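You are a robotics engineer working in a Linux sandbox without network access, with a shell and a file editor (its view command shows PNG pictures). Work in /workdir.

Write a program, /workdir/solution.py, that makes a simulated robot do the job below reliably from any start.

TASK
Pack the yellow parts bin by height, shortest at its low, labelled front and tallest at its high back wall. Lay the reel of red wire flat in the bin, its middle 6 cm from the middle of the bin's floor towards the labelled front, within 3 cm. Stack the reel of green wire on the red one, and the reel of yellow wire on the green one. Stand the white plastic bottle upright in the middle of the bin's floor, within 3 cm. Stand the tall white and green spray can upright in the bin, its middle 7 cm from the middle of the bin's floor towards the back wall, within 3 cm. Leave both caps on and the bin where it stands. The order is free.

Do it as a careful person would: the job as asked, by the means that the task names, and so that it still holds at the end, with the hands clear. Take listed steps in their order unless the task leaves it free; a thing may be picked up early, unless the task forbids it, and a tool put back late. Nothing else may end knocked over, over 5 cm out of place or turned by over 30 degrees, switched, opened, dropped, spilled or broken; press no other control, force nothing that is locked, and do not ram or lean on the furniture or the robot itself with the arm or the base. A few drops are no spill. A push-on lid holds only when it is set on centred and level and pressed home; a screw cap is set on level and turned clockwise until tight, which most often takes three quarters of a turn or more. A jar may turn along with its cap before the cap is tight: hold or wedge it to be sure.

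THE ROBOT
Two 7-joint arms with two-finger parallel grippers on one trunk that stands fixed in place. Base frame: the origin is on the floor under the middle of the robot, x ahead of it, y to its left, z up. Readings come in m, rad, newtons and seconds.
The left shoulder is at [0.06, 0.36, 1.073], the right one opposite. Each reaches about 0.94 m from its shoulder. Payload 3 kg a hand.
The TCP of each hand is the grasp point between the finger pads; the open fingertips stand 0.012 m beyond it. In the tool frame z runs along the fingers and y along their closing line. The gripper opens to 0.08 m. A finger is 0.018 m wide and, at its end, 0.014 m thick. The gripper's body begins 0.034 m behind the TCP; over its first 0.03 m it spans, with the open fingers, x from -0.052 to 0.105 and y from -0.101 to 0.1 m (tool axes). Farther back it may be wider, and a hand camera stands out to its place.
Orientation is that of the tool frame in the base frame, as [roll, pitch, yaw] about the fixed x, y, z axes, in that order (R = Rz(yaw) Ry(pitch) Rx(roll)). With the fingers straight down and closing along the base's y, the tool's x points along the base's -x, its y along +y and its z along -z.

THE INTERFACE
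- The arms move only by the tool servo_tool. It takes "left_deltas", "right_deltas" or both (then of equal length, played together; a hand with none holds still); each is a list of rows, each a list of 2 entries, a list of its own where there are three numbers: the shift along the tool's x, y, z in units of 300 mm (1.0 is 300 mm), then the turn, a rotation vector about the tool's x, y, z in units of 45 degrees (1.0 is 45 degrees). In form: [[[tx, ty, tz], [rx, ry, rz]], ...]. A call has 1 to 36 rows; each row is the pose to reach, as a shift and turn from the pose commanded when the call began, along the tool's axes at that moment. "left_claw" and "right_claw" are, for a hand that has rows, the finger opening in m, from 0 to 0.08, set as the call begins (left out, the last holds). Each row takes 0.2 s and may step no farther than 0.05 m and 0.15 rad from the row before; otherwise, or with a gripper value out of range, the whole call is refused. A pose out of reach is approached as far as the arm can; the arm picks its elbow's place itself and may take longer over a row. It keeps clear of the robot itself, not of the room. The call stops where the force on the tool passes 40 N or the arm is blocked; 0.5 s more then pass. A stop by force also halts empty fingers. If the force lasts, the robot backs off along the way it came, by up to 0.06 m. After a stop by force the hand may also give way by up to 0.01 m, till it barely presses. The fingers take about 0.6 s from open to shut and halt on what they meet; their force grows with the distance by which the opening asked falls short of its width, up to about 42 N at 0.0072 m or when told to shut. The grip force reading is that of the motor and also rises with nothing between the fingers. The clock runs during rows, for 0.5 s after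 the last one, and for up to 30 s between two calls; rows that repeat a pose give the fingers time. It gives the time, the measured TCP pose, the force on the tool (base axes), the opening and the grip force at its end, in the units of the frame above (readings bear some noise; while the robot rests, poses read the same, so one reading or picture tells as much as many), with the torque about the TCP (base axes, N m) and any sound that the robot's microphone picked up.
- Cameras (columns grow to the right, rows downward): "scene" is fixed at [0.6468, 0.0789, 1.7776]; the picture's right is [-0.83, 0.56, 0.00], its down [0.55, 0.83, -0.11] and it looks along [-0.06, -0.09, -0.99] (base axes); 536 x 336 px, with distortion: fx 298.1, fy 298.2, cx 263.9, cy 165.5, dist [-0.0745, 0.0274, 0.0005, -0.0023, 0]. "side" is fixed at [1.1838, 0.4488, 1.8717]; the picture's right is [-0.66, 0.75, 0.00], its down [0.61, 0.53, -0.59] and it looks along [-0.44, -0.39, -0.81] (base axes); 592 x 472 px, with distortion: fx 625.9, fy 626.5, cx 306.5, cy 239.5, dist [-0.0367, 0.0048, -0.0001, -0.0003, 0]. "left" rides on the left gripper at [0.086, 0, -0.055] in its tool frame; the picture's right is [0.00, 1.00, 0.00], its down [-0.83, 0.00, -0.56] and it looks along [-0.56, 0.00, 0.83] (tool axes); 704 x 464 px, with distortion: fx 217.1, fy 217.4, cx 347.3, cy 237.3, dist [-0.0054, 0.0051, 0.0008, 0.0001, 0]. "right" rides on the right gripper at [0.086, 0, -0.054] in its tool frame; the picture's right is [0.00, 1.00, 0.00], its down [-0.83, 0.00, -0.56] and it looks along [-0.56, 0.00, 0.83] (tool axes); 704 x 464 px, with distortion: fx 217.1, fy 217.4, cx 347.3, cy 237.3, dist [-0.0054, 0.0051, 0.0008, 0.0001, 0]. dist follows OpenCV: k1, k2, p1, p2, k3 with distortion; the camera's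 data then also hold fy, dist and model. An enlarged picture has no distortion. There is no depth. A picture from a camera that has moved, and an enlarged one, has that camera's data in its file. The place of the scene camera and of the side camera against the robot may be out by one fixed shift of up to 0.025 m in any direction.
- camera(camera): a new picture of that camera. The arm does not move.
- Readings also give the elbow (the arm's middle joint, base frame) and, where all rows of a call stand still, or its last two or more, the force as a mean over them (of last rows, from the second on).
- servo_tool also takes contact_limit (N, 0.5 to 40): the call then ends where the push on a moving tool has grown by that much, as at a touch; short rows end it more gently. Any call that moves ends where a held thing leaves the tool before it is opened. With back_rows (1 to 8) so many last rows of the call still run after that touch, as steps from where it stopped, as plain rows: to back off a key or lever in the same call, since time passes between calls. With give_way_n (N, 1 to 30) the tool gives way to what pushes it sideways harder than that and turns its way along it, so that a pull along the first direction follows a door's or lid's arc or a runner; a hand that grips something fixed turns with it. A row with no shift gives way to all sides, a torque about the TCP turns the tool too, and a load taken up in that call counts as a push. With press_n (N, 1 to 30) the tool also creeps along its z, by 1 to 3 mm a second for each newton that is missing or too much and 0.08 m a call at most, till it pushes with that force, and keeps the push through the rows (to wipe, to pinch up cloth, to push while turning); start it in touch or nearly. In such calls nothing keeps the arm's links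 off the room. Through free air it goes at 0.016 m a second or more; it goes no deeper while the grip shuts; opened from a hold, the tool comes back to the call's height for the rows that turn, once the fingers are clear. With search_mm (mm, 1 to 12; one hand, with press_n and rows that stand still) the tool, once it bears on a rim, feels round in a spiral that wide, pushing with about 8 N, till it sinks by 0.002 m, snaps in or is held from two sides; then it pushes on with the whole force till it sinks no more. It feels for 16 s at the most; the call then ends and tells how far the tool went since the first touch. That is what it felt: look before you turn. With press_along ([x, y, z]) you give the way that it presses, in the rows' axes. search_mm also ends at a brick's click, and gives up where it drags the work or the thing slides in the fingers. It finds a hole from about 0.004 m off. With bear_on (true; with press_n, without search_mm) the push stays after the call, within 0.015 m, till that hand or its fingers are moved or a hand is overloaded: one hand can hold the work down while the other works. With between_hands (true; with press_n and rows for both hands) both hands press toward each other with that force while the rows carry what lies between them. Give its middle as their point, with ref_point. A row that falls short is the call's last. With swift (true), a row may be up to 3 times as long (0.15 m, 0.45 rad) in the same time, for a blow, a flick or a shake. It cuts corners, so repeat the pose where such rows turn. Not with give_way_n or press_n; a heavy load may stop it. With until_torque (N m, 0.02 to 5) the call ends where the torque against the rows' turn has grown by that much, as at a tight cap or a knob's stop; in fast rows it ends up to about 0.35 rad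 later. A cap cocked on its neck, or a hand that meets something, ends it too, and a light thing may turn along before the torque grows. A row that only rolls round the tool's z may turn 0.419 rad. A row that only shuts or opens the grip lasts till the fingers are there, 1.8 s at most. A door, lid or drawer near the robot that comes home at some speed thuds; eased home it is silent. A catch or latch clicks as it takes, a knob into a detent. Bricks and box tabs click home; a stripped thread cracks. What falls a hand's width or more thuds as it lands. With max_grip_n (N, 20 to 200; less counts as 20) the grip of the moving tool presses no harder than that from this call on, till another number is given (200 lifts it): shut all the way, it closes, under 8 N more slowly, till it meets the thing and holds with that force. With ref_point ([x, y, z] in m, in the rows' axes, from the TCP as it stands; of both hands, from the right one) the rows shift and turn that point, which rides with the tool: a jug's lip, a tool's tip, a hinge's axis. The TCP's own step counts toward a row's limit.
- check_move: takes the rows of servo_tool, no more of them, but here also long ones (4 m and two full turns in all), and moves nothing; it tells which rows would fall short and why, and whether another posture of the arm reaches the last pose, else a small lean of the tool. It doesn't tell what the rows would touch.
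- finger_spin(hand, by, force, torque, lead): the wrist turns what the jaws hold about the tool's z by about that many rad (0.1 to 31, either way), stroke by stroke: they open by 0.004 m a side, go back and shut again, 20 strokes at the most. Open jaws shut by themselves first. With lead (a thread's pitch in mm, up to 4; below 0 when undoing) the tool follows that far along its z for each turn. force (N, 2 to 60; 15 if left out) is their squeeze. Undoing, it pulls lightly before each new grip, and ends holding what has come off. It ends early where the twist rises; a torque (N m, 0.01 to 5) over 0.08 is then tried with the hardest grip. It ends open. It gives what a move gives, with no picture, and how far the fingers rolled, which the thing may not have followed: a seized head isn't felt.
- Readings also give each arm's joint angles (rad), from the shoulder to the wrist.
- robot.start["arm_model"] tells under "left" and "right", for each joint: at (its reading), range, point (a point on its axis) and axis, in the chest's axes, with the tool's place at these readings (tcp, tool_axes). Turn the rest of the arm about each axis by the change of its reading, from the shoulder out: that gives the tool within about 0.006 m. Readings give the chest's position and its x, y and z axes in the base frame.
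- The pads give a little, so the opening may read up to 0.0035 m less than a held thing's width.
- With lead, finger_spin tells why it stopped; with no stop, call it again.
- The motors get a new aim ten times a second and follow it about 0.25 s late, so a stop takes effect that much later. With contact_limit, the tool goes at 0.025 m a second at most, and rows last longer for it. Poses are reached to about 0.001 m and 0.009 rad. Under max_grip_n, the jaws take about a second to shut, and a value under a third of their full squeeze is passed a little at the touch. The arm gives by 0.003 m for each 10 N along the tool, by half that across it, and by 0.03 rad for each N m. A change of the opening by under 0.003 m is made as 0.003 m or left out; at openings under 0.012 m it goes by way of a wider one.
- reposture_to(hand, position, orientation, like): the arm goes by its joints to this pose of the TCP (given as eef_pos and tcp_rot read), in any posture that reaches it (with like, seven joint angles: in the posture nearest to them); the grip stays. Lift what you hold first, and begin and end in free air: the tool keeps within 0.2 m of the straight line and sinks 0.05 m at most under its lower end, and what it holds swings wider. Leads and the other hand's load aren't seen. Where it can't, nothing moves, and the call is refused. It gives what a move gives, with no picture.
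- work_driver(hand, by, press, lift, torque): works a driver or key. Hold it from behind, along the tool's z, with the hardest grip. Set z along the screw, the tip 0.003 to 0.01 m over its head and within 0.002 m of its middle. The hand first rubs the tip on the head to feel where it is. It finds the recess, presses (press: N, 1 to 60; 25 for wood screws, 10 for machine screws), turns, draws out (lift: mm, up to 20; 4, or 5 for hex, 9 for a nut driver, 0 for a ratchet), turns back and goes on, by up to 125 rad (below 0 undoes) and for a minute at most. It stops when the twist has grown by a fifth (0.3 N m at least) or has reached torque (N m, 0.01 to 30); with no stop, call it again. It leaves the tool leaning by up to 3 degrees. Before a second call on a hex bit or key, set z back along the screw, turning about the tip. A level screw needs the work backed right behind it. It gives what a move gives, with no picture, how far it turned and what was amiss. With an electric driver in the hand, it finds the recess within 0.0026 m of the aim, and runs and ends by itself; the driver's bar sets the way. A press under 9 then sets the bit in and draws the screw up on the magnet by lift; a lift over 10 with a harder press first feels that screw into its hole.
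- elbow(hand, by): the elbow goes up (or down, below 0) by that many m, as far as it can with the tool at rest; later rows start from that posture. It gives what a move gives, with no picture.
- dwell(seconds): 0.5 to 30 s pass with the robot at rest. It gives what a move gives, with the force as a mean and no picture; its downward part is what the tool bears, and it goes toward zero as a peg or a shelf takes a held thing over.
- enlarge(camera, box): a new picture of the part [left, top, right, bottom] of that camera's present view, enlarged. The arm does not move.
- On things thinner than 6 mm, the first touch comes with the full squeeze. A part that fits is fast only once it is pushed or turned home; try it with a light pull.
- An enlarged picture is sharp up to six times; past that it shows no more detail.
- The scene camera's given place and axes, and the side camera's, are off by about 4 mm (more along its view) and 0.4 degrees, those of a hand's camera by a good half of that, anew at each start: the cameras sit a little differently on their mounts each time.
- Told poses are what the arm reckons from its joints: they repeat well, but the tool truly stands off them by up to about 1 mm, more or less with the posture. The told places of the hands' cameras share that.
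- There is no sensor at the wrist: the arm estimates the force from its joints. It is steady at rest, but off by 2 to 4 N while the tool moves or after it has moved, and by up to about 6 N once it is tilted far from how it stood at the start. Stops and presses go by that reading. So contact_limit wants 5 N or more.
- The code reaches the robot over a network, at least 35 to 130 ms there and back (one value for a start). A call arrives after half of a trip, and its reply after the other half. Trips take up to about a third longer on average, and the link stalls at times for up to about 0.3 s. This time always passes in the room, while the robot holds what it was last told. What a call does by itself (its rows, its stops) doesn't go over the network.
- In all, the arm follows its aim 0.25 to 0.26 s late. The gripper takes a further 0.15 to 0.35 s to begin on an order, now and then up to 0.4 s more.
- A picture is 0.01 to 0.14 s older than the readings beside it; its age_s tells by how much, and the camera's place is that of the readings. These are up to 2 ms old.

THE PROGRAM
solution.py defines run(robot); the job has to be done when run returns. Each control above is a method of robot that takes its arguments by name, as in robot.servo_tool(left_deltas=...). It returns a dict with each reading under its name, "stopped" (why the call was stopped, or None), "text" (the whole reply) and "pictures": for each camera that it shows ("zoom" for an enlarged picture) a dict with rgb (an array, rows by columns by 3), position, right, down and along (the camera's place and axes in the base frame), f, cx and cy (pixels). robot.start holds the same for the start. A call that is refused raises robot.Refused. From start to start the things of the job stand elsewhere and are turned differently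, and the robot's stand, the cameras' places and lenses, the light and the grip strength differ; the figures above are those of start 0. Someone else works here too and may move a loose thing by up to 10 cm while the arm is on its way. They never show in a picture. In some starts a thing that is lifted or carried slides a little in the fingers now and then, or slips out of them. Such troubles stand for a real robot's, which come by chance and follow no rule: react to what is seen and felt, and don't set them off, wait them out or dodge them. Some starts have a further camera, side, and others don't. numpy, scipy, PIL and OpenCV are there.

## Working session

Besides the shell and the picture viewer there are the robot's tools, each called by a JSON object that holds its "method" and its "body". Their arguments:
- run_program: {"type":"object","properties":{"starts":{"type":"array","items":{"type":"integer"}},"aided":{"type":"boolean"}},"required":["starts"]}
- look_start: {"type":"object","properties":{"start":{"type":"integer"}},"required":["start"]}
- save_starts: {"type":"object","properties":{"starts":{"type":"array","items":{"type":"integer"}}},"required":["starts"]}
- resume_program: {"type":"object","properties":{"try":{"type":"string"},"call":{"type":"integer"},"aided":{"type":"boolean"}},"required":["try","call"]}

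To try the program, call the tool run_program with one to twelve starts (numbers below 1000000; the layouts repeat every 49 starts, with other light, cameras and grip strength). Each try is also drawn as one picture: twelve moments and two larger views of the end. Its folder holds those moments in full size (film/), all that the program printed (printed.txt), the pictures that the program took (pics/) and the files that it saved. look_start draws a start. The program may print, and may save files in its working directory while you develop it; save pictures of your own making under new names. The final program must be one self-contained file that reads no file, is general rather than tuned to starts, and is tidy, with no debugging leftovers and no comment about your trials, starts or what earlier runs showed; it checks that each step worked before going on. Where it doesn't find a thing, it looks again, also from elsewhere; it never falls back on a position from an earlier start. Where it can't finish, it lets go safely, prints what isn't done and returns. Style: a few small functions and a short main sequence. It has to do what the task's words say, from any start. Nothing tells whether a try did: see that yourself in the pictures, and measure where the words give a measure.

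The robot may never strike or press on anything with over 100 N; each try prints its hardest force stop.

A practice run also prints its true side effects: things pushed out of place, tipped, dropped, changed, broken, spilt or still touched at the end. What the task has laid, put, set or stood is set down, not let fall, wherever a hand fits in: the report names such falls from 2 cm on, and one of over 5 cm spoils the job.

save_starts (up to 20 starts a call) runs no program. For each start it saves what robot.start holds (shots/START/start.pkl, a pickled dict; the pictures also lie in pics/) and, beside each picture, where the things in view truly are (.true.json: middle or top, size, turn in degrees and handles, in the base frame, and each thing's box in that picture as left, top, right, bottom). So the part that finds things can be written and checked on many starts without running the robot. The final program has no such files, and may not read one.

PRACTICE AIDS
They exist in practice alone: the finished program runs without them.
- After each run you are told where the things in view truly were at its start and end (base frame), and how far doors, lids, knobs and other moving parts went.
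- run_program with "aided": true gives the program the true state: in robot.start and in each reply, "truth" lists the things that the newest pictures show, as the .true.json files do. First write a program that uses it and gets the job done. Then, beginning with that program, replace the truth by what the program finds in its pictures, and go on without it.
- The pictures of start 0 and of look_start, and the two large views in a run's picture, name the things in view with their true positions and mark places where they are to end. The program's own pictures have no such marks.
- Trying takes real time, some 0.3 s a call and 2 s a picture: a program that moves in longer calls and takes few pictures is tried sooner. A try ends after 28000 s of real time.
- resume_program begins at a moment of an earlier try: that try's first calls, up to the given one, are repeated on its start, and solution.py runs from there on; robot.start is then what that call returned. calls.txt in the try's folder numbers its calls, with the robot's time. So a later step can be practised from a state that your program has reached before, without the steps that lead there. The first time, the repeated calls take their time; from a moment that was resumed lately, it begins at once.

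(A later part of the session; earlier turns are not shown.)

View /workdir/pics/m.png

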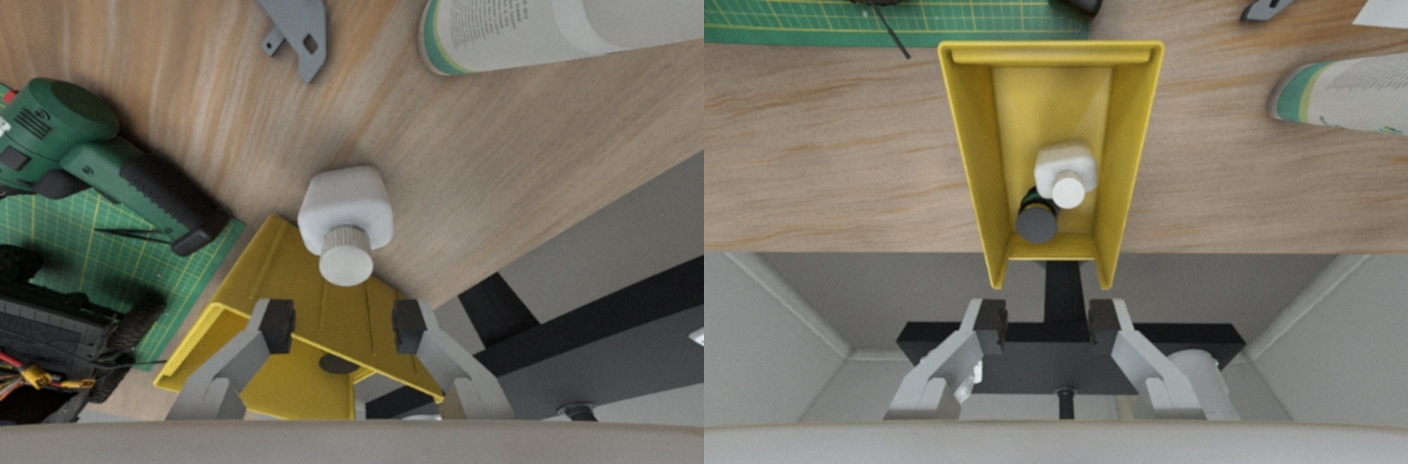

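{"method": "run_program", "body": {"starts": [39,40,41,42,43,44,45,46,47,48], "aided": false}}

```text
start 39: the program ran to its end; ended at 154 s after 51 calls; force stops 0; side effects: none; picture: runs/024_start39/film.png
truly, at the start (base frame, m): red wire reel middle [0.59, -0.3, 0.772], turned -90.0 degrees; parts bin top [0.66, 0.0, 0.764], turned -90.0 degrees; green wire reel middle [0.59, -0.18, 0.772], turned -90.0 degrees; yellow wire reel middle [0.625, 0.13, 0.772], turned 177.0 degrees; alcohol bottle middle [0.739, -0.244, 0.818], turned 82.0 degrees; activator can middle [0.679, -0.357, 0.837], turned -109.0 degrees; can cap middle [0.679, -0.357, 0.92], turned -109.0 degrees; parts bin middle [0.66, 0.0, 0.822], turned -90.0 degrees; lid middle [0.739, -0.244, 0.87], turned 82.0 degrees; radio aerial middle [0.823, 0.123, 0.859], turned to 0.6 degrees (shut -45.0, open 3.0); motor lead middle [0.847, 0.185, 0.863], turned to -0.0 degrees (shut 0.0, open 60.0); battery socket middle [0.871, 0.157, 0.869], turned to 0.0 degrees (shut -25.0, open 0.0); rear wheel middle [0.832, 0.168, 0.796], turned to 0.0 degrees (shut 0.0, open 360.0); video loom middle [0.887, 0.199, 0.898], turned to -0.0 degrees (shut -25.0, open 25.0); cab door middle [0.841, 0.292, 0.862], turned to 0.0 degrees (shut 0.0, open 65.0); tweezers middle [0.87, 0.053, 0.764], turned -90.0 degrees
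truly, at the end (base frame, m): red wire reel middle [0.626, -0.016, 0.776], turned -153.0 degrees; parts bin top [0.66, 0.0, 0.764], turned -90.0 degrees; green wire reel middle [0.59, -0.18, 0.772], turned -90.0 degrees; yellow wire reel middle [0.625, 0.13, 0.772], turned 177.0 degrees; alcohol bottle middle [0.739, -0.244, 0.818], turned 82.0 degrees; activator can middle [0.679, -0.357, 0.837], turned -109.0 degrees; can cap middle [0.679, -0.357, 0.92], turned -109.0 degrees
truly, parts that move: radio aerial turns from -45 (shut) to 3 (open) degrees: 0.6 at the start, 0.6 to 0.6 on the way, 0.6 at the end; motor lead turns from 0 (shut) to 60 (open) degrees: -0 at the start, -0 to -0 on the way, -0 at the end; battery socket turns from -25 (shut) to 0 (open) degrees: 0 at the start, 0 to 0 on the way, 0 at the end; rear wheel turns from 0 (shut) to 360 (open) degrees: 0 at the start, 0 to 0 on the way, 0 at the end; video loom turns from -25 (shut) to 25 (open) degrees: -0 at the start, -0 to -0 on the way, -0 at the end; cab door turns from 0 (shut) to 65 (open) degrees: 0 at the start, 0 to 0 on the way, 0 at the end; front wheel turns from 0 (shut) to 360 (open) degrees: 0 at the start, 0 to 0 on the way, 0 at the end; truck camera turns from 0 (shut) to 48 (open) degrees: -0 at the start, -0 to -0 on the way, -0 at the end
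Stopped: the hand can't get at the red reel
Not done: red reel, green reel, yellow reel, bottle, can

start 40: the program ran to its end; ended at 285 s after 111 calls; force stops 0; side effects: none; picture: runs/024_start40/film.png
truly, at the start (base frame, m): red wire reel middle [0.666, -0.304, 0.772], turned 32.0 degrees; parts bin top [0.696, 0.055, 0.764], turned -60.0 degrees; green wire reel middle [0.647, -0.167, 0.772], turned 148.0 degrees; yellow wire reel middle [0.671, 0.266, 0.772], turned 88.0 degrees; alcohol bottle middle [0.742, -0.18, 0.818], turned 144.0 degrees; activator can middle [0.592, -0.434, 0.837], turned -6.0 degrees; can cap middle [0.592, -0.434, 0.92], turned -6.0 degrees; parts bin middle [0.696, 0.055, 0.822], turned -60.0 degrees; lid middle [0.742, -0.18, 0.87], turned 144.0 degrees; radio aerial middle [0.873, 0.173, 0.859], turned to 0.6 degrees (shut -45.0, open 3.0); motor lead middle [0.897, 0.236, 0.863], turned to -0.0 degrees (shut 0.0, open 60.0); battery socket middle [0.921, 0.207, 0.869], turned to 0.0 degrees (shut -25.0, open 0.0); rear wheel middle [0.881, 0.218, 0.796], turned to 0.0 degrees (shut 0.0, open 360.0); video loom middle [0.937, 0.249, 0.898], turned to -0.0 degrees (shut -25.0, open 25.0); video lead middle [0.949, 0.261, 0.935], turned to 0.0 degrees (shut -50.0, open 50.0); cab door middle [0.891, 0.342, 0.862], turned to 0.0 degrees (shut 0.0, open 65.0)
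truly, at the end (base frame, m): red wire reel middle [0.659, 0.018, 0.776], turned -5.0 degrees; parts bin top [0.696, 0.055, 0.764], turned -60.0 degrees; green wire reel middle [0.663, 0.02, 0.8], turned 138.0 degrees; yellow wire reel middle [0.662, 0.017, 0.824], turned 59.0 degrees; alcohol bottle middle [0.705, 0.06, 0.822], turned 124.0 degrees; activator can middle [0.758, 0.088, 0.841], turned 23.0 degrees
truly, parts that move: radio aerial turns from -45 (shut) to 3 (open) degrees: 0.6 at the start, 0.6 to 0.6 on the way, 0.6 at the end; motor lead turns from 0 (shut) to 60 (open) degrees: -0 at the start, -0 to -0 on the way, -0 at the end; battery socket turns from -25 (shut) to 0 (open) degrees: 0 at the start, 0 to 0 on the way, 0 at the end; rear wheel turns from 0 (shut) to 360 (open) degrees: 0 at the start, 0 to 0 on the way, 0 at the end; video loom turns from -25 (shut) to 25 (open) degrees: -0 at the start, -0 to -0 on the way, -0 at the end; video lead turns from -50 (shut) to 50 (open) degrees: 0 at the start, 0 to 0 on the way, 0 at the end; cab door turns from 0 (shut) to 65 (open) degrees: 0 at the start, 0 to 0 on the way, 0 at the end; truck camera turns from 0 (shut) to 48 (open) degrees: -0 at the start, -0 to -0 on the way, -0 at the end
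The bin is packed.

start 41: the program ran to its end; ended at 222 s after 88 calls; force stops 0; side effects: none; picture: runs/024_start41/film.png
truly, at the start (base frame, m): red wire reel middle [0.663, -0.254, 0.772], turned -55.0 degrees; parts bin top [0.708, 0.043, 0.764], turned -162.0 degrees; green wire reel middle [0.648, -0.137, 0.772], turned -175.0 degrees; yellow wire reel middle [0.686, 0.299, 0.772], turned -37.0 degrees; alcohol bottle middle [0.78, -0.15, 0.818], turned -90.0 degrees; activator can middle [0.777, -0.246, 0.837], turned 30.0 degrees; parts bin middle [0.708, 0.043, 0.822], turned -162.0 degrees; can cap middle [0.777, -0.246, 0.92], turned 30.0 degrees; lid middle [0.78, -0.15, 0.87], turned -90.0 degrees; radio aerial middle [0.873, 0.173, 0.859], turned to 0.6 degrees (shut -45.0, open 3.0); motor lead middle [0.897, 0.236, 0.863], turned to -0.0 degrees (shut 0.0, open 60.0); rear wheel middle [0.881, 0.218, 0.796], turned to 0.0 degrees (shut 0.0, open 360.0); battery socket middle [0.921, 0.207, 0.869], turned to 0.0 degrees (shut -25.0, open 0.0); video loom middle [0.937, 0.249, 0.898], turned to -0.0 degrees (shut -25.0, open 25.0); cab door middle [0.891, 0.342, 0.862], turned to 0.0 degrees (shut 0.0, open 65.0); video lead middle [0.949, 0.261, 0.935], turned to 0.0 degrees (shut -50.0, open 50.0)
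truly, at the end (base frame, m): red wire reel middle [0.706, 0.096, 0.776], turned 4.0 degrees; parts bin top [0.708, 0.043, 0.764], turned -162.0 degrees; green wire reel middle [0.708, 0.092, 0.8], turned -156.0 degrees; yellow wire reel middle [0.706, 0.094, 0.824], turned -59.0 degrees; alcohol bottle middle [0.709, 0.033, 0.822], turned 19.0 degrees; activator can middle [0.731, -0.027, 0.841], turned 48.0 degrees
truly, parts that move: radio aerial turns from -45 (shut) to 3 (open) degrees: 0.6 at the start, 0.6 to 0.6 on the way, 0.6 at the end; motor lead turns from 0 (shut) to 60 (open) degrees: -0 at the start, -0 to -0 on the way, -0 at the end; rear wheel turns from 0 (shut) to 360 (open) degrees: 0 at the start, 0 to 0 on the way, 0 at the end; battery socket turns from -25 (shut) to 0 (open) degrees: 0 at the start, 0 to 0 on the way, 0 at the end; video loom turns from -25 (shut) to 25 (open) degrees: -0 at the start, -0 to -0 on the way, -0 at the end; cab door turns from 0 (shut) to 65 (open) degrees: 0 at the start, 0 to 0 on the way, 0 at the end; video lead turns from -50 (shut) to 50 (open) degrees: 0 at the start, 0 to 0 on the way, 0 at the end; truck camera turns from 0 (shut) to 48 (open) degrees: -0 at the start, -0 to -0 on the way, -0 at the end
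The bin is packed.

start 42: the program ran to its end; ended at 385 s after 163 calls; force stops 0; side effects: none; picture: runs/024_start42/film.png
truly, at the start (base frame, m): red wire reel middle [0.699, -0.312, 0.772], turned -78.0 degrees; parts bin top [0.76, 0.05, 0.764], turned -90.0 degrees; green wire reel middle [0.691, -0.163, 0.772], turned -169.0 degrees; yellow wire reel middle [0.725, 0.29, 0.772], turned -14.0 degrees; alcohol bottle middle [0.672, -0.066, 0.818], turned 8.0 degrees; activator can middle [0.822, -0.145, 0.837], turned 2.0 degrees; lid middle [0.672, -0.066, 0.87], turned 8.0 degrees; can cap middle [0.822, -0.145, 0.92], turned 2.0 degrees; parts bin middle [0.76, 0.05, 0.822], turned -90.0 degrees; radio aerial middle [0.923, 0.173, 0.859], turned to 0.6 degrees (shut -45.0, open 3.0); motor lead middle [0.947, 0.235, 0.863], turned to -0.0 degrees (shut 0.0, open 60.0); cab door middle [0.941, 0.342, 0.862], turned to 0.0 degrees (shut 0.0, open 65.0); rear wheel middle [0.932, 0.218, 0.796], turned to 0.0 degrees (shut 0.0, open 360.0); battery socket middle [0.971, 0.207, 0.869], turned to 0.0 degrees (shut -25.0, open 0.0); video loom middle [0.987, 0.249, 0.898], turned to -0.0 degrees (shut -25.0, open 25.0); video lead middle [0.999, 0.261, 0.935], turned to 0.0 degrees (shut -50.0, open 50.0)
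truly, at the end (base frame, m): red wire reel middle [0.709, 0.064, 0.776], turned -73.0 degrees; parts bin top [0.76, 0.05, 0.764], turned -90.0 degrees; green wire reel middle [0.713, 0.063, 0.8], turned -150.0 degrees; yellow wire reel middle [0.711, 0.066, 0.824], turned -97.0 degrees; alcohol bottle middle [0.768, 0.05, 0.822], turned -82.0 degrees; activator can middle [0.826, 0.049, 0.841], turned 13.0 degrees
truly, parts that move: radio aerial turns from -45 (shut) to 3 (open) degrees: 0.6 at the start, 0.6 to 0.6 on the way, 0.6 at the end; motor lead turns from 0 (shut) to 60 (open) degrees: -0 at the start, -0 to -0 on the way, -0 at the end; cab door turns from 0 (shut) to 65 (open) degrees: 0 at the start, 0 to 0 on the way, 0 at the end; rear wheel turns from 0 (shut) to 360 (open) degrees: 0 at the start, 0 to 0 on the way, 0 at the end; battery socket turns from -25 (shut) to 0 (open) degrees: 0 at the start, 0 to 0 on the way, 0 at the end; video loom turns from -25 (shut) to 25 (open) degrees: -0 at the start, -0 to -0 on the way, -0 at the end; video lead turns from -50 (shut) to 50 (open) degrees: 0 at the start, 0 to 0 on the way, 0 at the end; cooling fan turns from 0 (shut) to 360 (open) degrees: 0 at the start, 0 to 0 on the way, 0 at the end
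The bin is packed.

start 43: the program ran to its end; ended at 223 s after 87 calls; force stops 0; side effects: none; picture: runs/024_start43/film.png
truly, at the start (base frame, m): red wire reel middle [0.699, -0.261, 0.772], turned 159.0 degrees; parts bin top [0.76, 0.05, 0.764], turned -90.0 degrees; green wire reel middle [0.675, -0.126, 0.772], turned -12.0 degrees; yellow wire reel middle [0.725, 0.359, 0.772], turned 110.0 degrees; alcohol bottle middle [0.797, -0.152, 0.818], turned 16.0 degrees; activator can middle [0.81, -0.322, 0.837], turned -178.0 degrees; parts bin middle [0.76, 0.05, 0.822], turned -90.0 degrees; lid middle [0.797, -0.152, 0.87], turned 16.0 degrees; can cap middle [0.81, -0.322, 0.92], turned -178.0 degrees
truly, at the end (base frame, m): red wire reel middle [0.708, 0.066, 0.776], turned -10.0 degrees; parts bin top [0.76, 0.05, 0.764], turned -90.0 degrees; green wire reel middle [0.712, 0.068, 0.8], turned -53.0 degrees; yellow wire reel middle [0.709, 0.072, 0.824], turned 40.0 degrees; alcohol bottle middle [0.768, 0.049, 0.822], turned 86.0 degrees; activator can middle [0.832, 0.052, 0.841], turned -158.0 degrees
truly, parts that move: cab door turns from 0 (shut) to 65 (open) degrees: 0 at the start, 0 to 0 on the way, 0 at the end; truck camera turns from 0 (shut) to 48 (open) degrees: -0 at the start, -0 to -0 on the way, -0 at the end; cooling fan turns from 0 (shut) to 360 (open) degrees: 0 at the start, 0 to 0 on the way, 0 at the end; video aerial turns from -50 (shut) to 50 (open) degrees: 0 at the start, 0 to 0 on the way, 0 at the end; video lead turns from -50 (shut) to 50 (open) degrees: 0 at the start, 0 to 0 on the way, 0 at the end; radio aerial turns from -45 (shut) to 3 (open) degrees: 0.6 at the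 start, 0.6 to 0.6 on the way, 0.6 at the end; motor lead turns from 0 (shut) to 60 (open) degrees: -0 at the start, -0 to -0 on the way, -0 at the end; battery socket turns from -25 (shut) to 0 (open) degrees: 0 at the start, 0 to 0 on the way, 0 at the end
The bin is packed.

start 44: the program ran to its end; ended at 218 s after 83 calls; force stops 0; side effects: none; picture: runs/024_start44/film.png
truly, at the start (base frame, m): red wire reel middle [0.7, -0.341, 0.772], turned -23.0 degrees; parts bin top [0.76, 0.0, 0.764], turned -90.0 degrees; green wire reel middle [0.69, -0.18, 0.772], turned -90.0 degrees; yellow wire reel middle [0.701, 0.272, 0.772], turned -57.0 degrees; alcohol bottle middle [0.845, -0.127, 0.818], turned 52.0 degrees; activator can middle [0.713, -0.254, 0.837], turned 176.0 degrees; parts bin middle [0.76, 0.0, 0.822], turned -90.0 degrees; radio aerial middle [0.923, 0.123, 0.859], turned to 0.6 degrees (shut -45.0, open 3.0); motor lead middle [0.947, 0.185, 0.863], turned to -0.0 degrees (shut 0.0, open 60.0); cab door middle [0.941, 0.292, 0.862], turned to 0.0 degrees (shut 0.0, open 65.0); battery socket middle [0.971, 0.157, 0.869], turned to 0.0 degrees (shut -25.0, open 0.0); video loom middle [0.987, 0.199, 0.898], turned to -0.0 degrees (shut -25.0, open 25.0); video lead middle [0.999, 0.211, 0.935], turned to 0.0 degrees (shut -50.0, open 50.0); cooling fan middle [1.0, 0.247, 0.946], turned to 0.0 degrees (shut 0.0, open 360.0); rear wheel middle [0.932, 0.168, 0.796], turned to 0.0 degrees (shut 0.0, open 360.0); video aerial middle [1.017, 0.248, 0.961], turned to 0.0 degrees (shut -50.0, open 50.0)
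truly, at the end (base frame, m): red wire reel middle [0.709, 0.016, 0.776], turned -52.0 degrees; green wire reel middle [0.713, 0.014, 0.8], turned 121.0 degrees; yellow wire reel middle [0.71, 0.015, 0.824], turned -126.0 degrees; alcohol bottle middle [0.769, -0.004, 0.822], turned 93.0 degrees; activator can middle [0.832, 0.001, 0.841], turned 176.0 degrees
truly, parts that move: radio aerial turns from -45 (shut) to 3 (open) degrees: 0.6 at the start, 0.6 to 0.6 on the way, 0.6 at the end; motor lead turns from 0 (shut) to 60 (open) degrees: -0 at the start, -0 to -0 on the way, -0 at the end; cab door turns from 0 (shut) to 65 (open) degrees: 0 at the start, 0 to 0 on the way, 0 at the end; battery socket turns from -25 (shut) to 0 (open) degrees: 0 at the start, 0 to 0 on the way, 0 at the end; video loom turns from -25 (shut) to 25 (open) degrees: -0 at the start, -0 to -0 on the way, -0 at the end; video lead turns from -50 (shut) to 50 (open) degrees: 0 at the start, 0 to 0 on the way, 0 at the end; cooling fan turns from 0 (shut) to 360 (open) degrees: 0 at the start, 0 to 0 on the way, 0 at the end; rear wheel turns from 0 (shut) to 360 (open) degrees: 0 at the start, 0 to 0 on the way, 0 at the end
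The bin is packed.

start 45: the program ran to its end; ended at 219 s after 87 calls; force stops 0; side effects: none; picture: runs/024_start45/film.png
truly, at the start (base frame, m): red wire reel middle [0.64, -0.25, 0.772], turned -90.0 degrees; parts bin top [0.694, 0.059, 0.764], turned -67.0 degrees; green wire reel middle [0.64, -0.13, 0.772], turned -90.0 degrees; yellow wire reel middle [0.658, 0.363, 0.772], turned 164.0 degrees; alcohol bottle middle [0.79, -0.104, 0.818], turned 167.0 degrees; activator can middle [0.589, -0.346, 0.837], turned -6.0 degrees; can cap middle [0.589, -0.346, 0.92], turned -6.0 degrees; parts bin middle [0.694, 0.059, 0.822], turned -67.0 degrees; lid middle [0.79, -0.104, 0.87], turned 167.0 degrees; radio aerial middle [0.873, 0.173, 0.859], turned to 0.6 degrees (shut -45.0, open 3.0); motor lead middle [0.897, 0.235, 0.863], turned to -0.0 degrees (shut 0.0, open 60.0); cab door middle [0.891, 0.342, 0.862], turned to 0.0 degrees (shut 0.0, open 65.0); battery socket middle [0.921, 0.207, 0.869], turned to 0.0 degrees (shut -25.0, open 0.0); rear wheel middle [0.882, 0.218, 0.796], turned to 0.0 degrees (shut 0.0, open 360.0); video loom middle [0.937, 0.249, 0.898], turned to -0.0 degrees (shut -25.0, open 25.0); video lead middle [0.949, 0.261, 0.935], turned to 0.0 degrees (shut -50.0, open 50.0)
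truly, at the end (base frame, m): red wire reel middle [0.653, 0.025, 0.776], turned -108.0 degrees; parts bin top [0.694, 0.059, 0.764], turned -67.0 degrees; green wire reel middle [0.658, 0.026, 0.8], turned -88.0 degrees; yellow wire reel middle [0.655, 0.03, 0.824], turned 106.0 degrees; alcohol bottle middle [0.703, 0.061, 0.822], turned 119.0 degrees; activator can middle [0.755, 0.084, 0.841], turned 16.0 degrees
truly, parts that move: radio aerial turns from -45 (shut) to 3 (open) degrees: 0.6 at the start, 0.6 to 0.6 on the way, 0.6 at the end; motor lead turns from 0 (shut) to 60 (open) degrees: -0 at the start, -0 to -0 on the way, -0 at the end; cab door turns from 0 (shut) to 65 (open) degrees: 0 at the start, 0 to 0 on the way, 0 at the end; battery socket turns from -25 (shut) to 0 (open) degrees: 0 at the start, 0 to 0 on the way, 0 at the end; rear wheel turns from 0 (shut) to 360 (open) degrees: 0 at the start, 0 to 0 on the way, 0 at the end; video loom turns from -25 (shut) to 25 (open) degrees: -0 at the start, -0 to -0 on the way, -0 at the end; video lead turns from -50 (shut) to 50 (open) degrees: 0 at the start, 0 to 0 on the way, 0 at the end; cooling fan turns from 0 (shut) to 360 (open) degrees: 0 at the start, 0 to 0 on the way, 0 at the end
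The bin is packed.

start 46: the program ran to its end; ended at 255 s after 102 calls; force stops 0; side effects: none; picture: runs/024_start46/film.png
truly, at the start (base frame, m): red wire reel middle [0.62, -0.206, 0.772], turned -150.0 degrees; parts bin top [0.71, 0.1, 0.764], turned -90.0 degrees; green wire reel middle [0.623, -0.11, 0.772], turned -38.0 degrees; yellow wire reel middle [0.661, 0.261, 0.772], turned -133.0 degrees; alcohol bottle middle [0.732, -0.171, 0.818], turned 12.0 degrees; activator can middle [0.711, -0.44, 0.837], turned -15.0 degrees; lid middle [0.732, -0.171, 0.87], turned 12.0 degrees; can cap middle [0.711, -0.44, 0.92], turned -15.0 degrees; parts bin middle [0.71, 0.1, 0.822], turned -90.0 degrees; radio aerial middle [0.873, 0.223, 0.859], turned to 0.6 degrees (shut -45.0, open 3.0); motor lead middle [0.897, 0.285, 0.863], turned to -0.0 degrees (shut 0.0, open 60.0)
truly, at the end (base frame, m): red wire reel middle [0.66, 0.083, 0.776], turned -100.0 degrees; parts bin top [0.71, 0.1, 0.764], turned -90.0 degrees; green wire reel middle [0.665, 0.082, 0.8], turned -38.0 degrees; yellow wire reel middle [0.663, 0.081, 0.824], turned 35.0 degrees; alcohol bottle middle [0.722, 0.099, 0.822], turned 91.0 degrees; activator can middle [0.784, 0.098, 0.841], turned 14.0 degrees
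truly, parts that move: radio aerial turns from -45 (shut) to 3 (open) degrees: 0.6 at the start, 0.6 to 0.6 on the way, 0.6 at the end; motor lead turns from 0 (shut) to 60 (open) degrees: -0 at the start, -0 to -0 on the way, -0 at the end; cooling fan turns from 0 (shut) to 360 (open) degrees: 0 at the start, 0 to 0 on the way, 0 at the end; truck camera turns from 0 (shut) to 48 (open) degrees: -0 at the start, -0 to -0 on the way, -0 at the end; cab door turns from 0 (shut) to 65 (open) degrees: 0 at the start, 0 to 0 on the way, 0 at the end; video aerial turns from -50 (shut) to 50 (open) degrees: 0 at the start, 0 to 0 on the way, 0 at the end; video lead turns from -50 (shut) to 50 (open) degrees: 0 at the start, 0 to 0 on the way, 0 at the end; video loom turns from -25 (shut) to 25 (open) degrees: -0 at the start, -0 to -0 on the way, -0 at the end
The bin is packed.

start 47: the program ran to its end; ended at 313 s after 133 calls; force stops 0; side effects: none; picture: runs/024_start47/film.png
truly, at the start (base frame, m): red wire reel middle [0.719, -0.273, 0.772], turned -4.0 degrees; parts bin top [0.76, 0.1, 0.764], turned -90.0 degrees; green wire reel middle [0.702, -0.074, 0.772], turned 90.0 degrees; yellow wire reel middle [0.722, 0.25, 0.772], turned -106.0 degrees; alcohol bottle middle [0.844, -0.147, 0.818], turned 25.0 degrees; activator can middle [0.83, -0.23, 0.837], turned -90.0 degrees; can cap middle [0.83, -0.23, 0.92], turned -90.0 degrees; lid middle [0.844, -0.147, 0.87], turned 25.0 degrees; parts bin middle [0.76, 0.1, 0.822], turned -90.0 degrees; fresh paper towel middle [0.95, -0.27, 0.76], its own corners [[0.902, -0.205, 0.76], [0.889, -0.324, 0.76], [0.998, -0.335, 0.76], [1.011, -0.216, 0.76]], 100% lying open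; radio aerial middle [0.923, 0.223, 0.859], turned to 0.6 degrees (shut -45.0, open 3.0); printed bumper middle [0.961, -0.116, 0.778], turned -10.0 degrees
truly, at the end (base frame, m): red wire reel middle [0.709, 0.114, 0.776], turned 137.0 degrees; parts bin top [0.76, 0.1, 0.764], turned -90.0 degrees; green wire reel middle [0.712, 0.115, 0.8], turned -120.0 degrees; yellow wire reel middle [0.71, 0.115, 0.824], turned -115.0 degrees; alcohol bottle middle [0.768, 0.097, 0.822], turned 96.0 degrees; activator can middle [0.833, 0.1, 0.841], turned -60.0 degrees
truly, parts that move: radio aerial turns from -45 (shut) to 3 (open) degrees: 0.6 at the start, 0.6 to 0.6 on the way, 0.6 at the end; cab door turns from 0 (shut) to 65 (open) degrees: 0 at the start, 0 to 0 on the way, 0 at the end; cooling fan turns from 0 (shut) to 360 (open) degrees: 0 at the start, 0 to 0 on the way, 0 at the end; truck camera turns from 0 (shut) to 48 (open) degrees: -0 at the start, -0 to -0 on the way, -0 at the end; video aerial turns from -50 (shut) to 50 (open) degrees: 0 at the start, 0 to 0 on the way, 0 at the end; video lead turns from -50 (shut) to 50 (open) degrees: 0 at the start, 0 to 0 on the way, 0 at the end; motor lead turns from 0 (shut) to 60 (open) degrees: -0 at the start, -0 to -0 on the way, -0 at the end; video loom turns from -25 (shut) to 25 (open) degrees: -0 at the start, -0 to -0 on the way, -0 at the end
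The bin is packed.

start 48: the program ran to its end; ended at 261 s after 105 calls; force stops 0; side effects: none; picture: runs/024_start48/film.png
truly, at the start (base frame, m): red wire reel middle [0.579, -0.363, 0.772], turned -163.0 degrees; parts bin top [0.66, 0.0, 0.764], turned -90.0 degrees; green wire reel middle [0.579, -0.212, 0.772], turned -119.0 degrees; yellow wire reel middle [0.609, 0.237, 0.772], turned -142.0 degrees; alcohol bottle middle [0.73, -0.2, 0.818], turned -90.0 degrees; activator can middle [0.732, -0.577, 0.837], turned -158.0 degrees; parts bin middle [0.66, 0.0, 0.822], turned -90.0 degrees; radio aerial middle [0.823, 0.123, 0.859], turned to 0.6 degrees (shut -45.0, open 3.0); motor lead middle [0.847, 0.186, 0.863], turned to -0.0 degrees (shut 0.0, open 60.0); battery socket middle [0.871, 0.157, 0.869], turned to 0.0 degrees (shut -25.0, open 0.0); rear wheel middle [0.831, 0.168, 0.796], turned to 0.0 degrees (shut 0.0, open 360.0); lid middle [0.73, -0.2, 0.87], turned -90.0 degrees; cab door middle [0.841, 0.292, 0.862], turned to 0.0 degrees (shut 0.0, open 65.0); video loom middle [0.887, 0.199, 0.898], turned to -0.0 degrees (shut -25.0, open 25.0); video lead middle [0.899, 0.211, 0.935], turned to 0.0 degrees (shut -50.0, open 50.0); cooling fan middle [0.9, 0.247, 0.946], turned to 0.0 degrees (shut 0.0, open 360.0)
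truly, at the end (base frame, m): red wire reel middle [0.61, 0.014, 0.776], turned -148.0 degrees; parts bin top [0.66, 0.0, 0.764], turned -90.0 degrees; green wire reel middle [0.614, 0.014, 0.8], turned -89.0 degrees; yellow wire reel middle [0.612, 0.015, 0.824], turned 148.0 degrees; alcohol bottle middle [0.67, -0.001, 0.822], turned -90.0 degrees; activator can middle [0.731, 0.0, 0.841], turned -118.0 degrees
truly, parts that move: radio aerial turns from -45 (shut) to 3 (open) degrees: 0.6 at the start, 0.6 to 0.6 on the way, 0.6 at the end; motor lead turns from 0 (shut) to 60 (open) degrees: -0 at the start, -0 to -0 on the way, -0 at the end; battery socket turns from -25 (shut) to 0 (open) degrees: 0 at the start, 0 to 0 on the way, 0 at the end; rear wheel turns from 0 (shut) to 360 (open) degrees: 0 at the start, 0 to 0 on the way, 0 at the end; cab door turns from 0 (shut) to 65 (open) degrees: 0 at the start, 0 to 0 on the way, 0 at the end; video loom turns from -25 (shut) to 25 (open) degrees: -0 at the start, -0 to -0 on the way, -0 at the end; video lead turns from -50 (shut) to 50 (open) degrees: 0 at the start, 0 to 0 on the way, 0 at the end; cooling fan turns from 0 (shut) to 360 (open) degrees: 0 at the start, 0 to 0 on the way, 0 at the end
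The bin is packed.
```

```bash
cd /workdir; ls runs/024_start39 runs/024_start39/film runs/024_start39/pics | head -100; cat runs/024_start39/printed.txt; cut -c1-220 runs/024_start39/calls.txt
```

```text
runs/024_start39:
calls.txt
film
film.png
pics
printed.txt
solution.py

runs/024_start39/film:
00_0s.png
01_6s.png
02_38s.png
03_50s.png
04_57s.png
05_64s.png
06_92s.png
07_102s.png
08_108s.png
09_115s.png
10_154s.png
11_154s.png

runs/024_start39/pics:
000_left.json
000_left.png
000_right.json
000_right.png
000_scene.json
000_scene.png
000_side.json
000_side.png
006_right.json
006_right.png
007_left.json
007_left.png
010_right.json
010_right.png
011_left.json
011_left.png
015_right.json
015_right.png
018_right.json
018_right.png
023_right.json
023_right.png
024_left.json
024_left.png
027_right.json
027_right.png
028_left.json
028_left.png
033_right.json
033_right.png
036_right.json
036_right.png
039_right.json
039_right.png
051_right.json
051_right.png
052_left.json
052_left.png
056_right.json
056_right.png
057_left.json
057_left.png
060_right.json
060_right.png
Stopped: the hand can't get at the red reel
Not done: red reel, green reel, yellow reel, bottle, can
1 1.0 s servo_tool
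2 2.8 s servo_tool
3 3.6 s servo_tool
4 6.1 s servo_tool
5 6.2 s camera
6 6.3 s camera
7 8.1 s servo_tool
8 9.9 s servo_tool
9 10.0 s camera
10 10.1 s camera
11 38.3 s servo_tool
12 41.4 s servo_tool
13 41.5 s camera
14 49.6 s servo_tool
15 49.8 s camera
16 51.4 s servo_tool
17 54.4 s servo_tool
18 56.8 s servo_tool
19 56.9 s camera
20 57.0 s camera
21 58.8 s servo_tool
22 61.4 s servo_tool
23 61.5 s camera
24 61.6 s camera
25 64.0 s servo_tool
26 66.4 s reposture_to
27 67.8 s servo_tool
28 67.9 s camera
29 84.0 s servo_tool
30 84.1 s camera
31 92.3 s servo_tool
32 92.4 s camera
33 95.0 s servo_tool
34 96.8 s servo_tool
35 101.8 s servo_tool
36 102.8 s servo_tool
37 104.6 s servo_tool
38 106.6 s servo_tool
39 108.0 s servo_tool
40 110.8 s servo_tool
41 112.6 s servo_tool
42 112.7 s camera
43 112.8 s camera
44 114.6 s servo_tool
45 116.5 s servo_tool
46 116.5 s camera
47 116.6 s camera
48 119.1 s servo_tool
49 120.5 s servo_tool
50 120.6 s camera
51 153.7 s servo_tool
```

View /workdir/runs/024_start39/film.png

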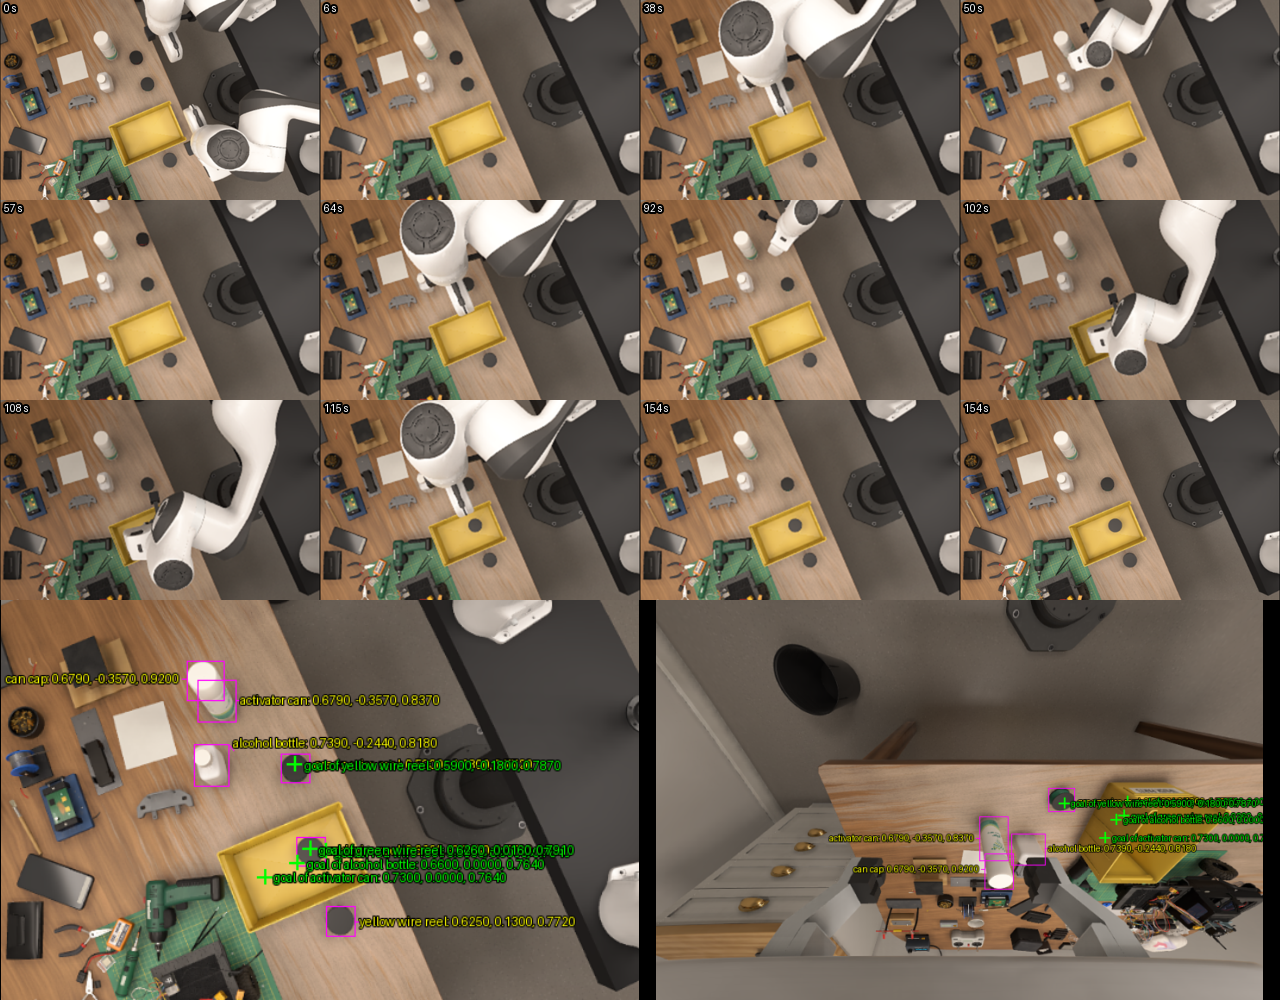

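```bash
cd /workdir; python3 -c "
from PIL import Image
R='runs/024_start39/'
ims=[Image.open(R+p).convert('RGB') for p in ['pics/033_right.png','pics/036_right.png','pics/039_right.png','pics/051_right.png','film/07_102s.png','film/08_108s.png']]
W=Image.new('RGB',(704*2,464*3))
for i,m in enumerate(ims):
    print(m.size)
    W.paste(m.resize((704,int(704*m.size[1]/m.size[0]))),((i%2)*704,(i//2)*464))
W.save('/tmp/s39.png')
"; wc -l v2/*.py; cat build.sh mk.sh
```

```text
(704, 464)
(704, 464)
(704, 464)
(704, 464)
(640, 400)
(640, 400)
  257 v2/a_shapes.py
  117 v2/b_vision.py
  148 v2/c_arm.py
  165 v2/d_world.py
  140 v2/e_plan.py
  134 v2/f_job.py
   79 v2/z_dev.py
 1040 total
#!/bin/sh
cd /workdir
cat v2/[a-f]_*.py > solution.py
[ "$1" = final ] || cat v2/z_dev.py >> solution.py
python -c "import ast;ast.parse(open('solution.py').read())" && wc -l solution.py
#!/bin/sh
# mk.sh test.py : dev build whose _run is replaced by the test's
cd /workdir; ./build.sh; cat "$1" >> solution.py
```

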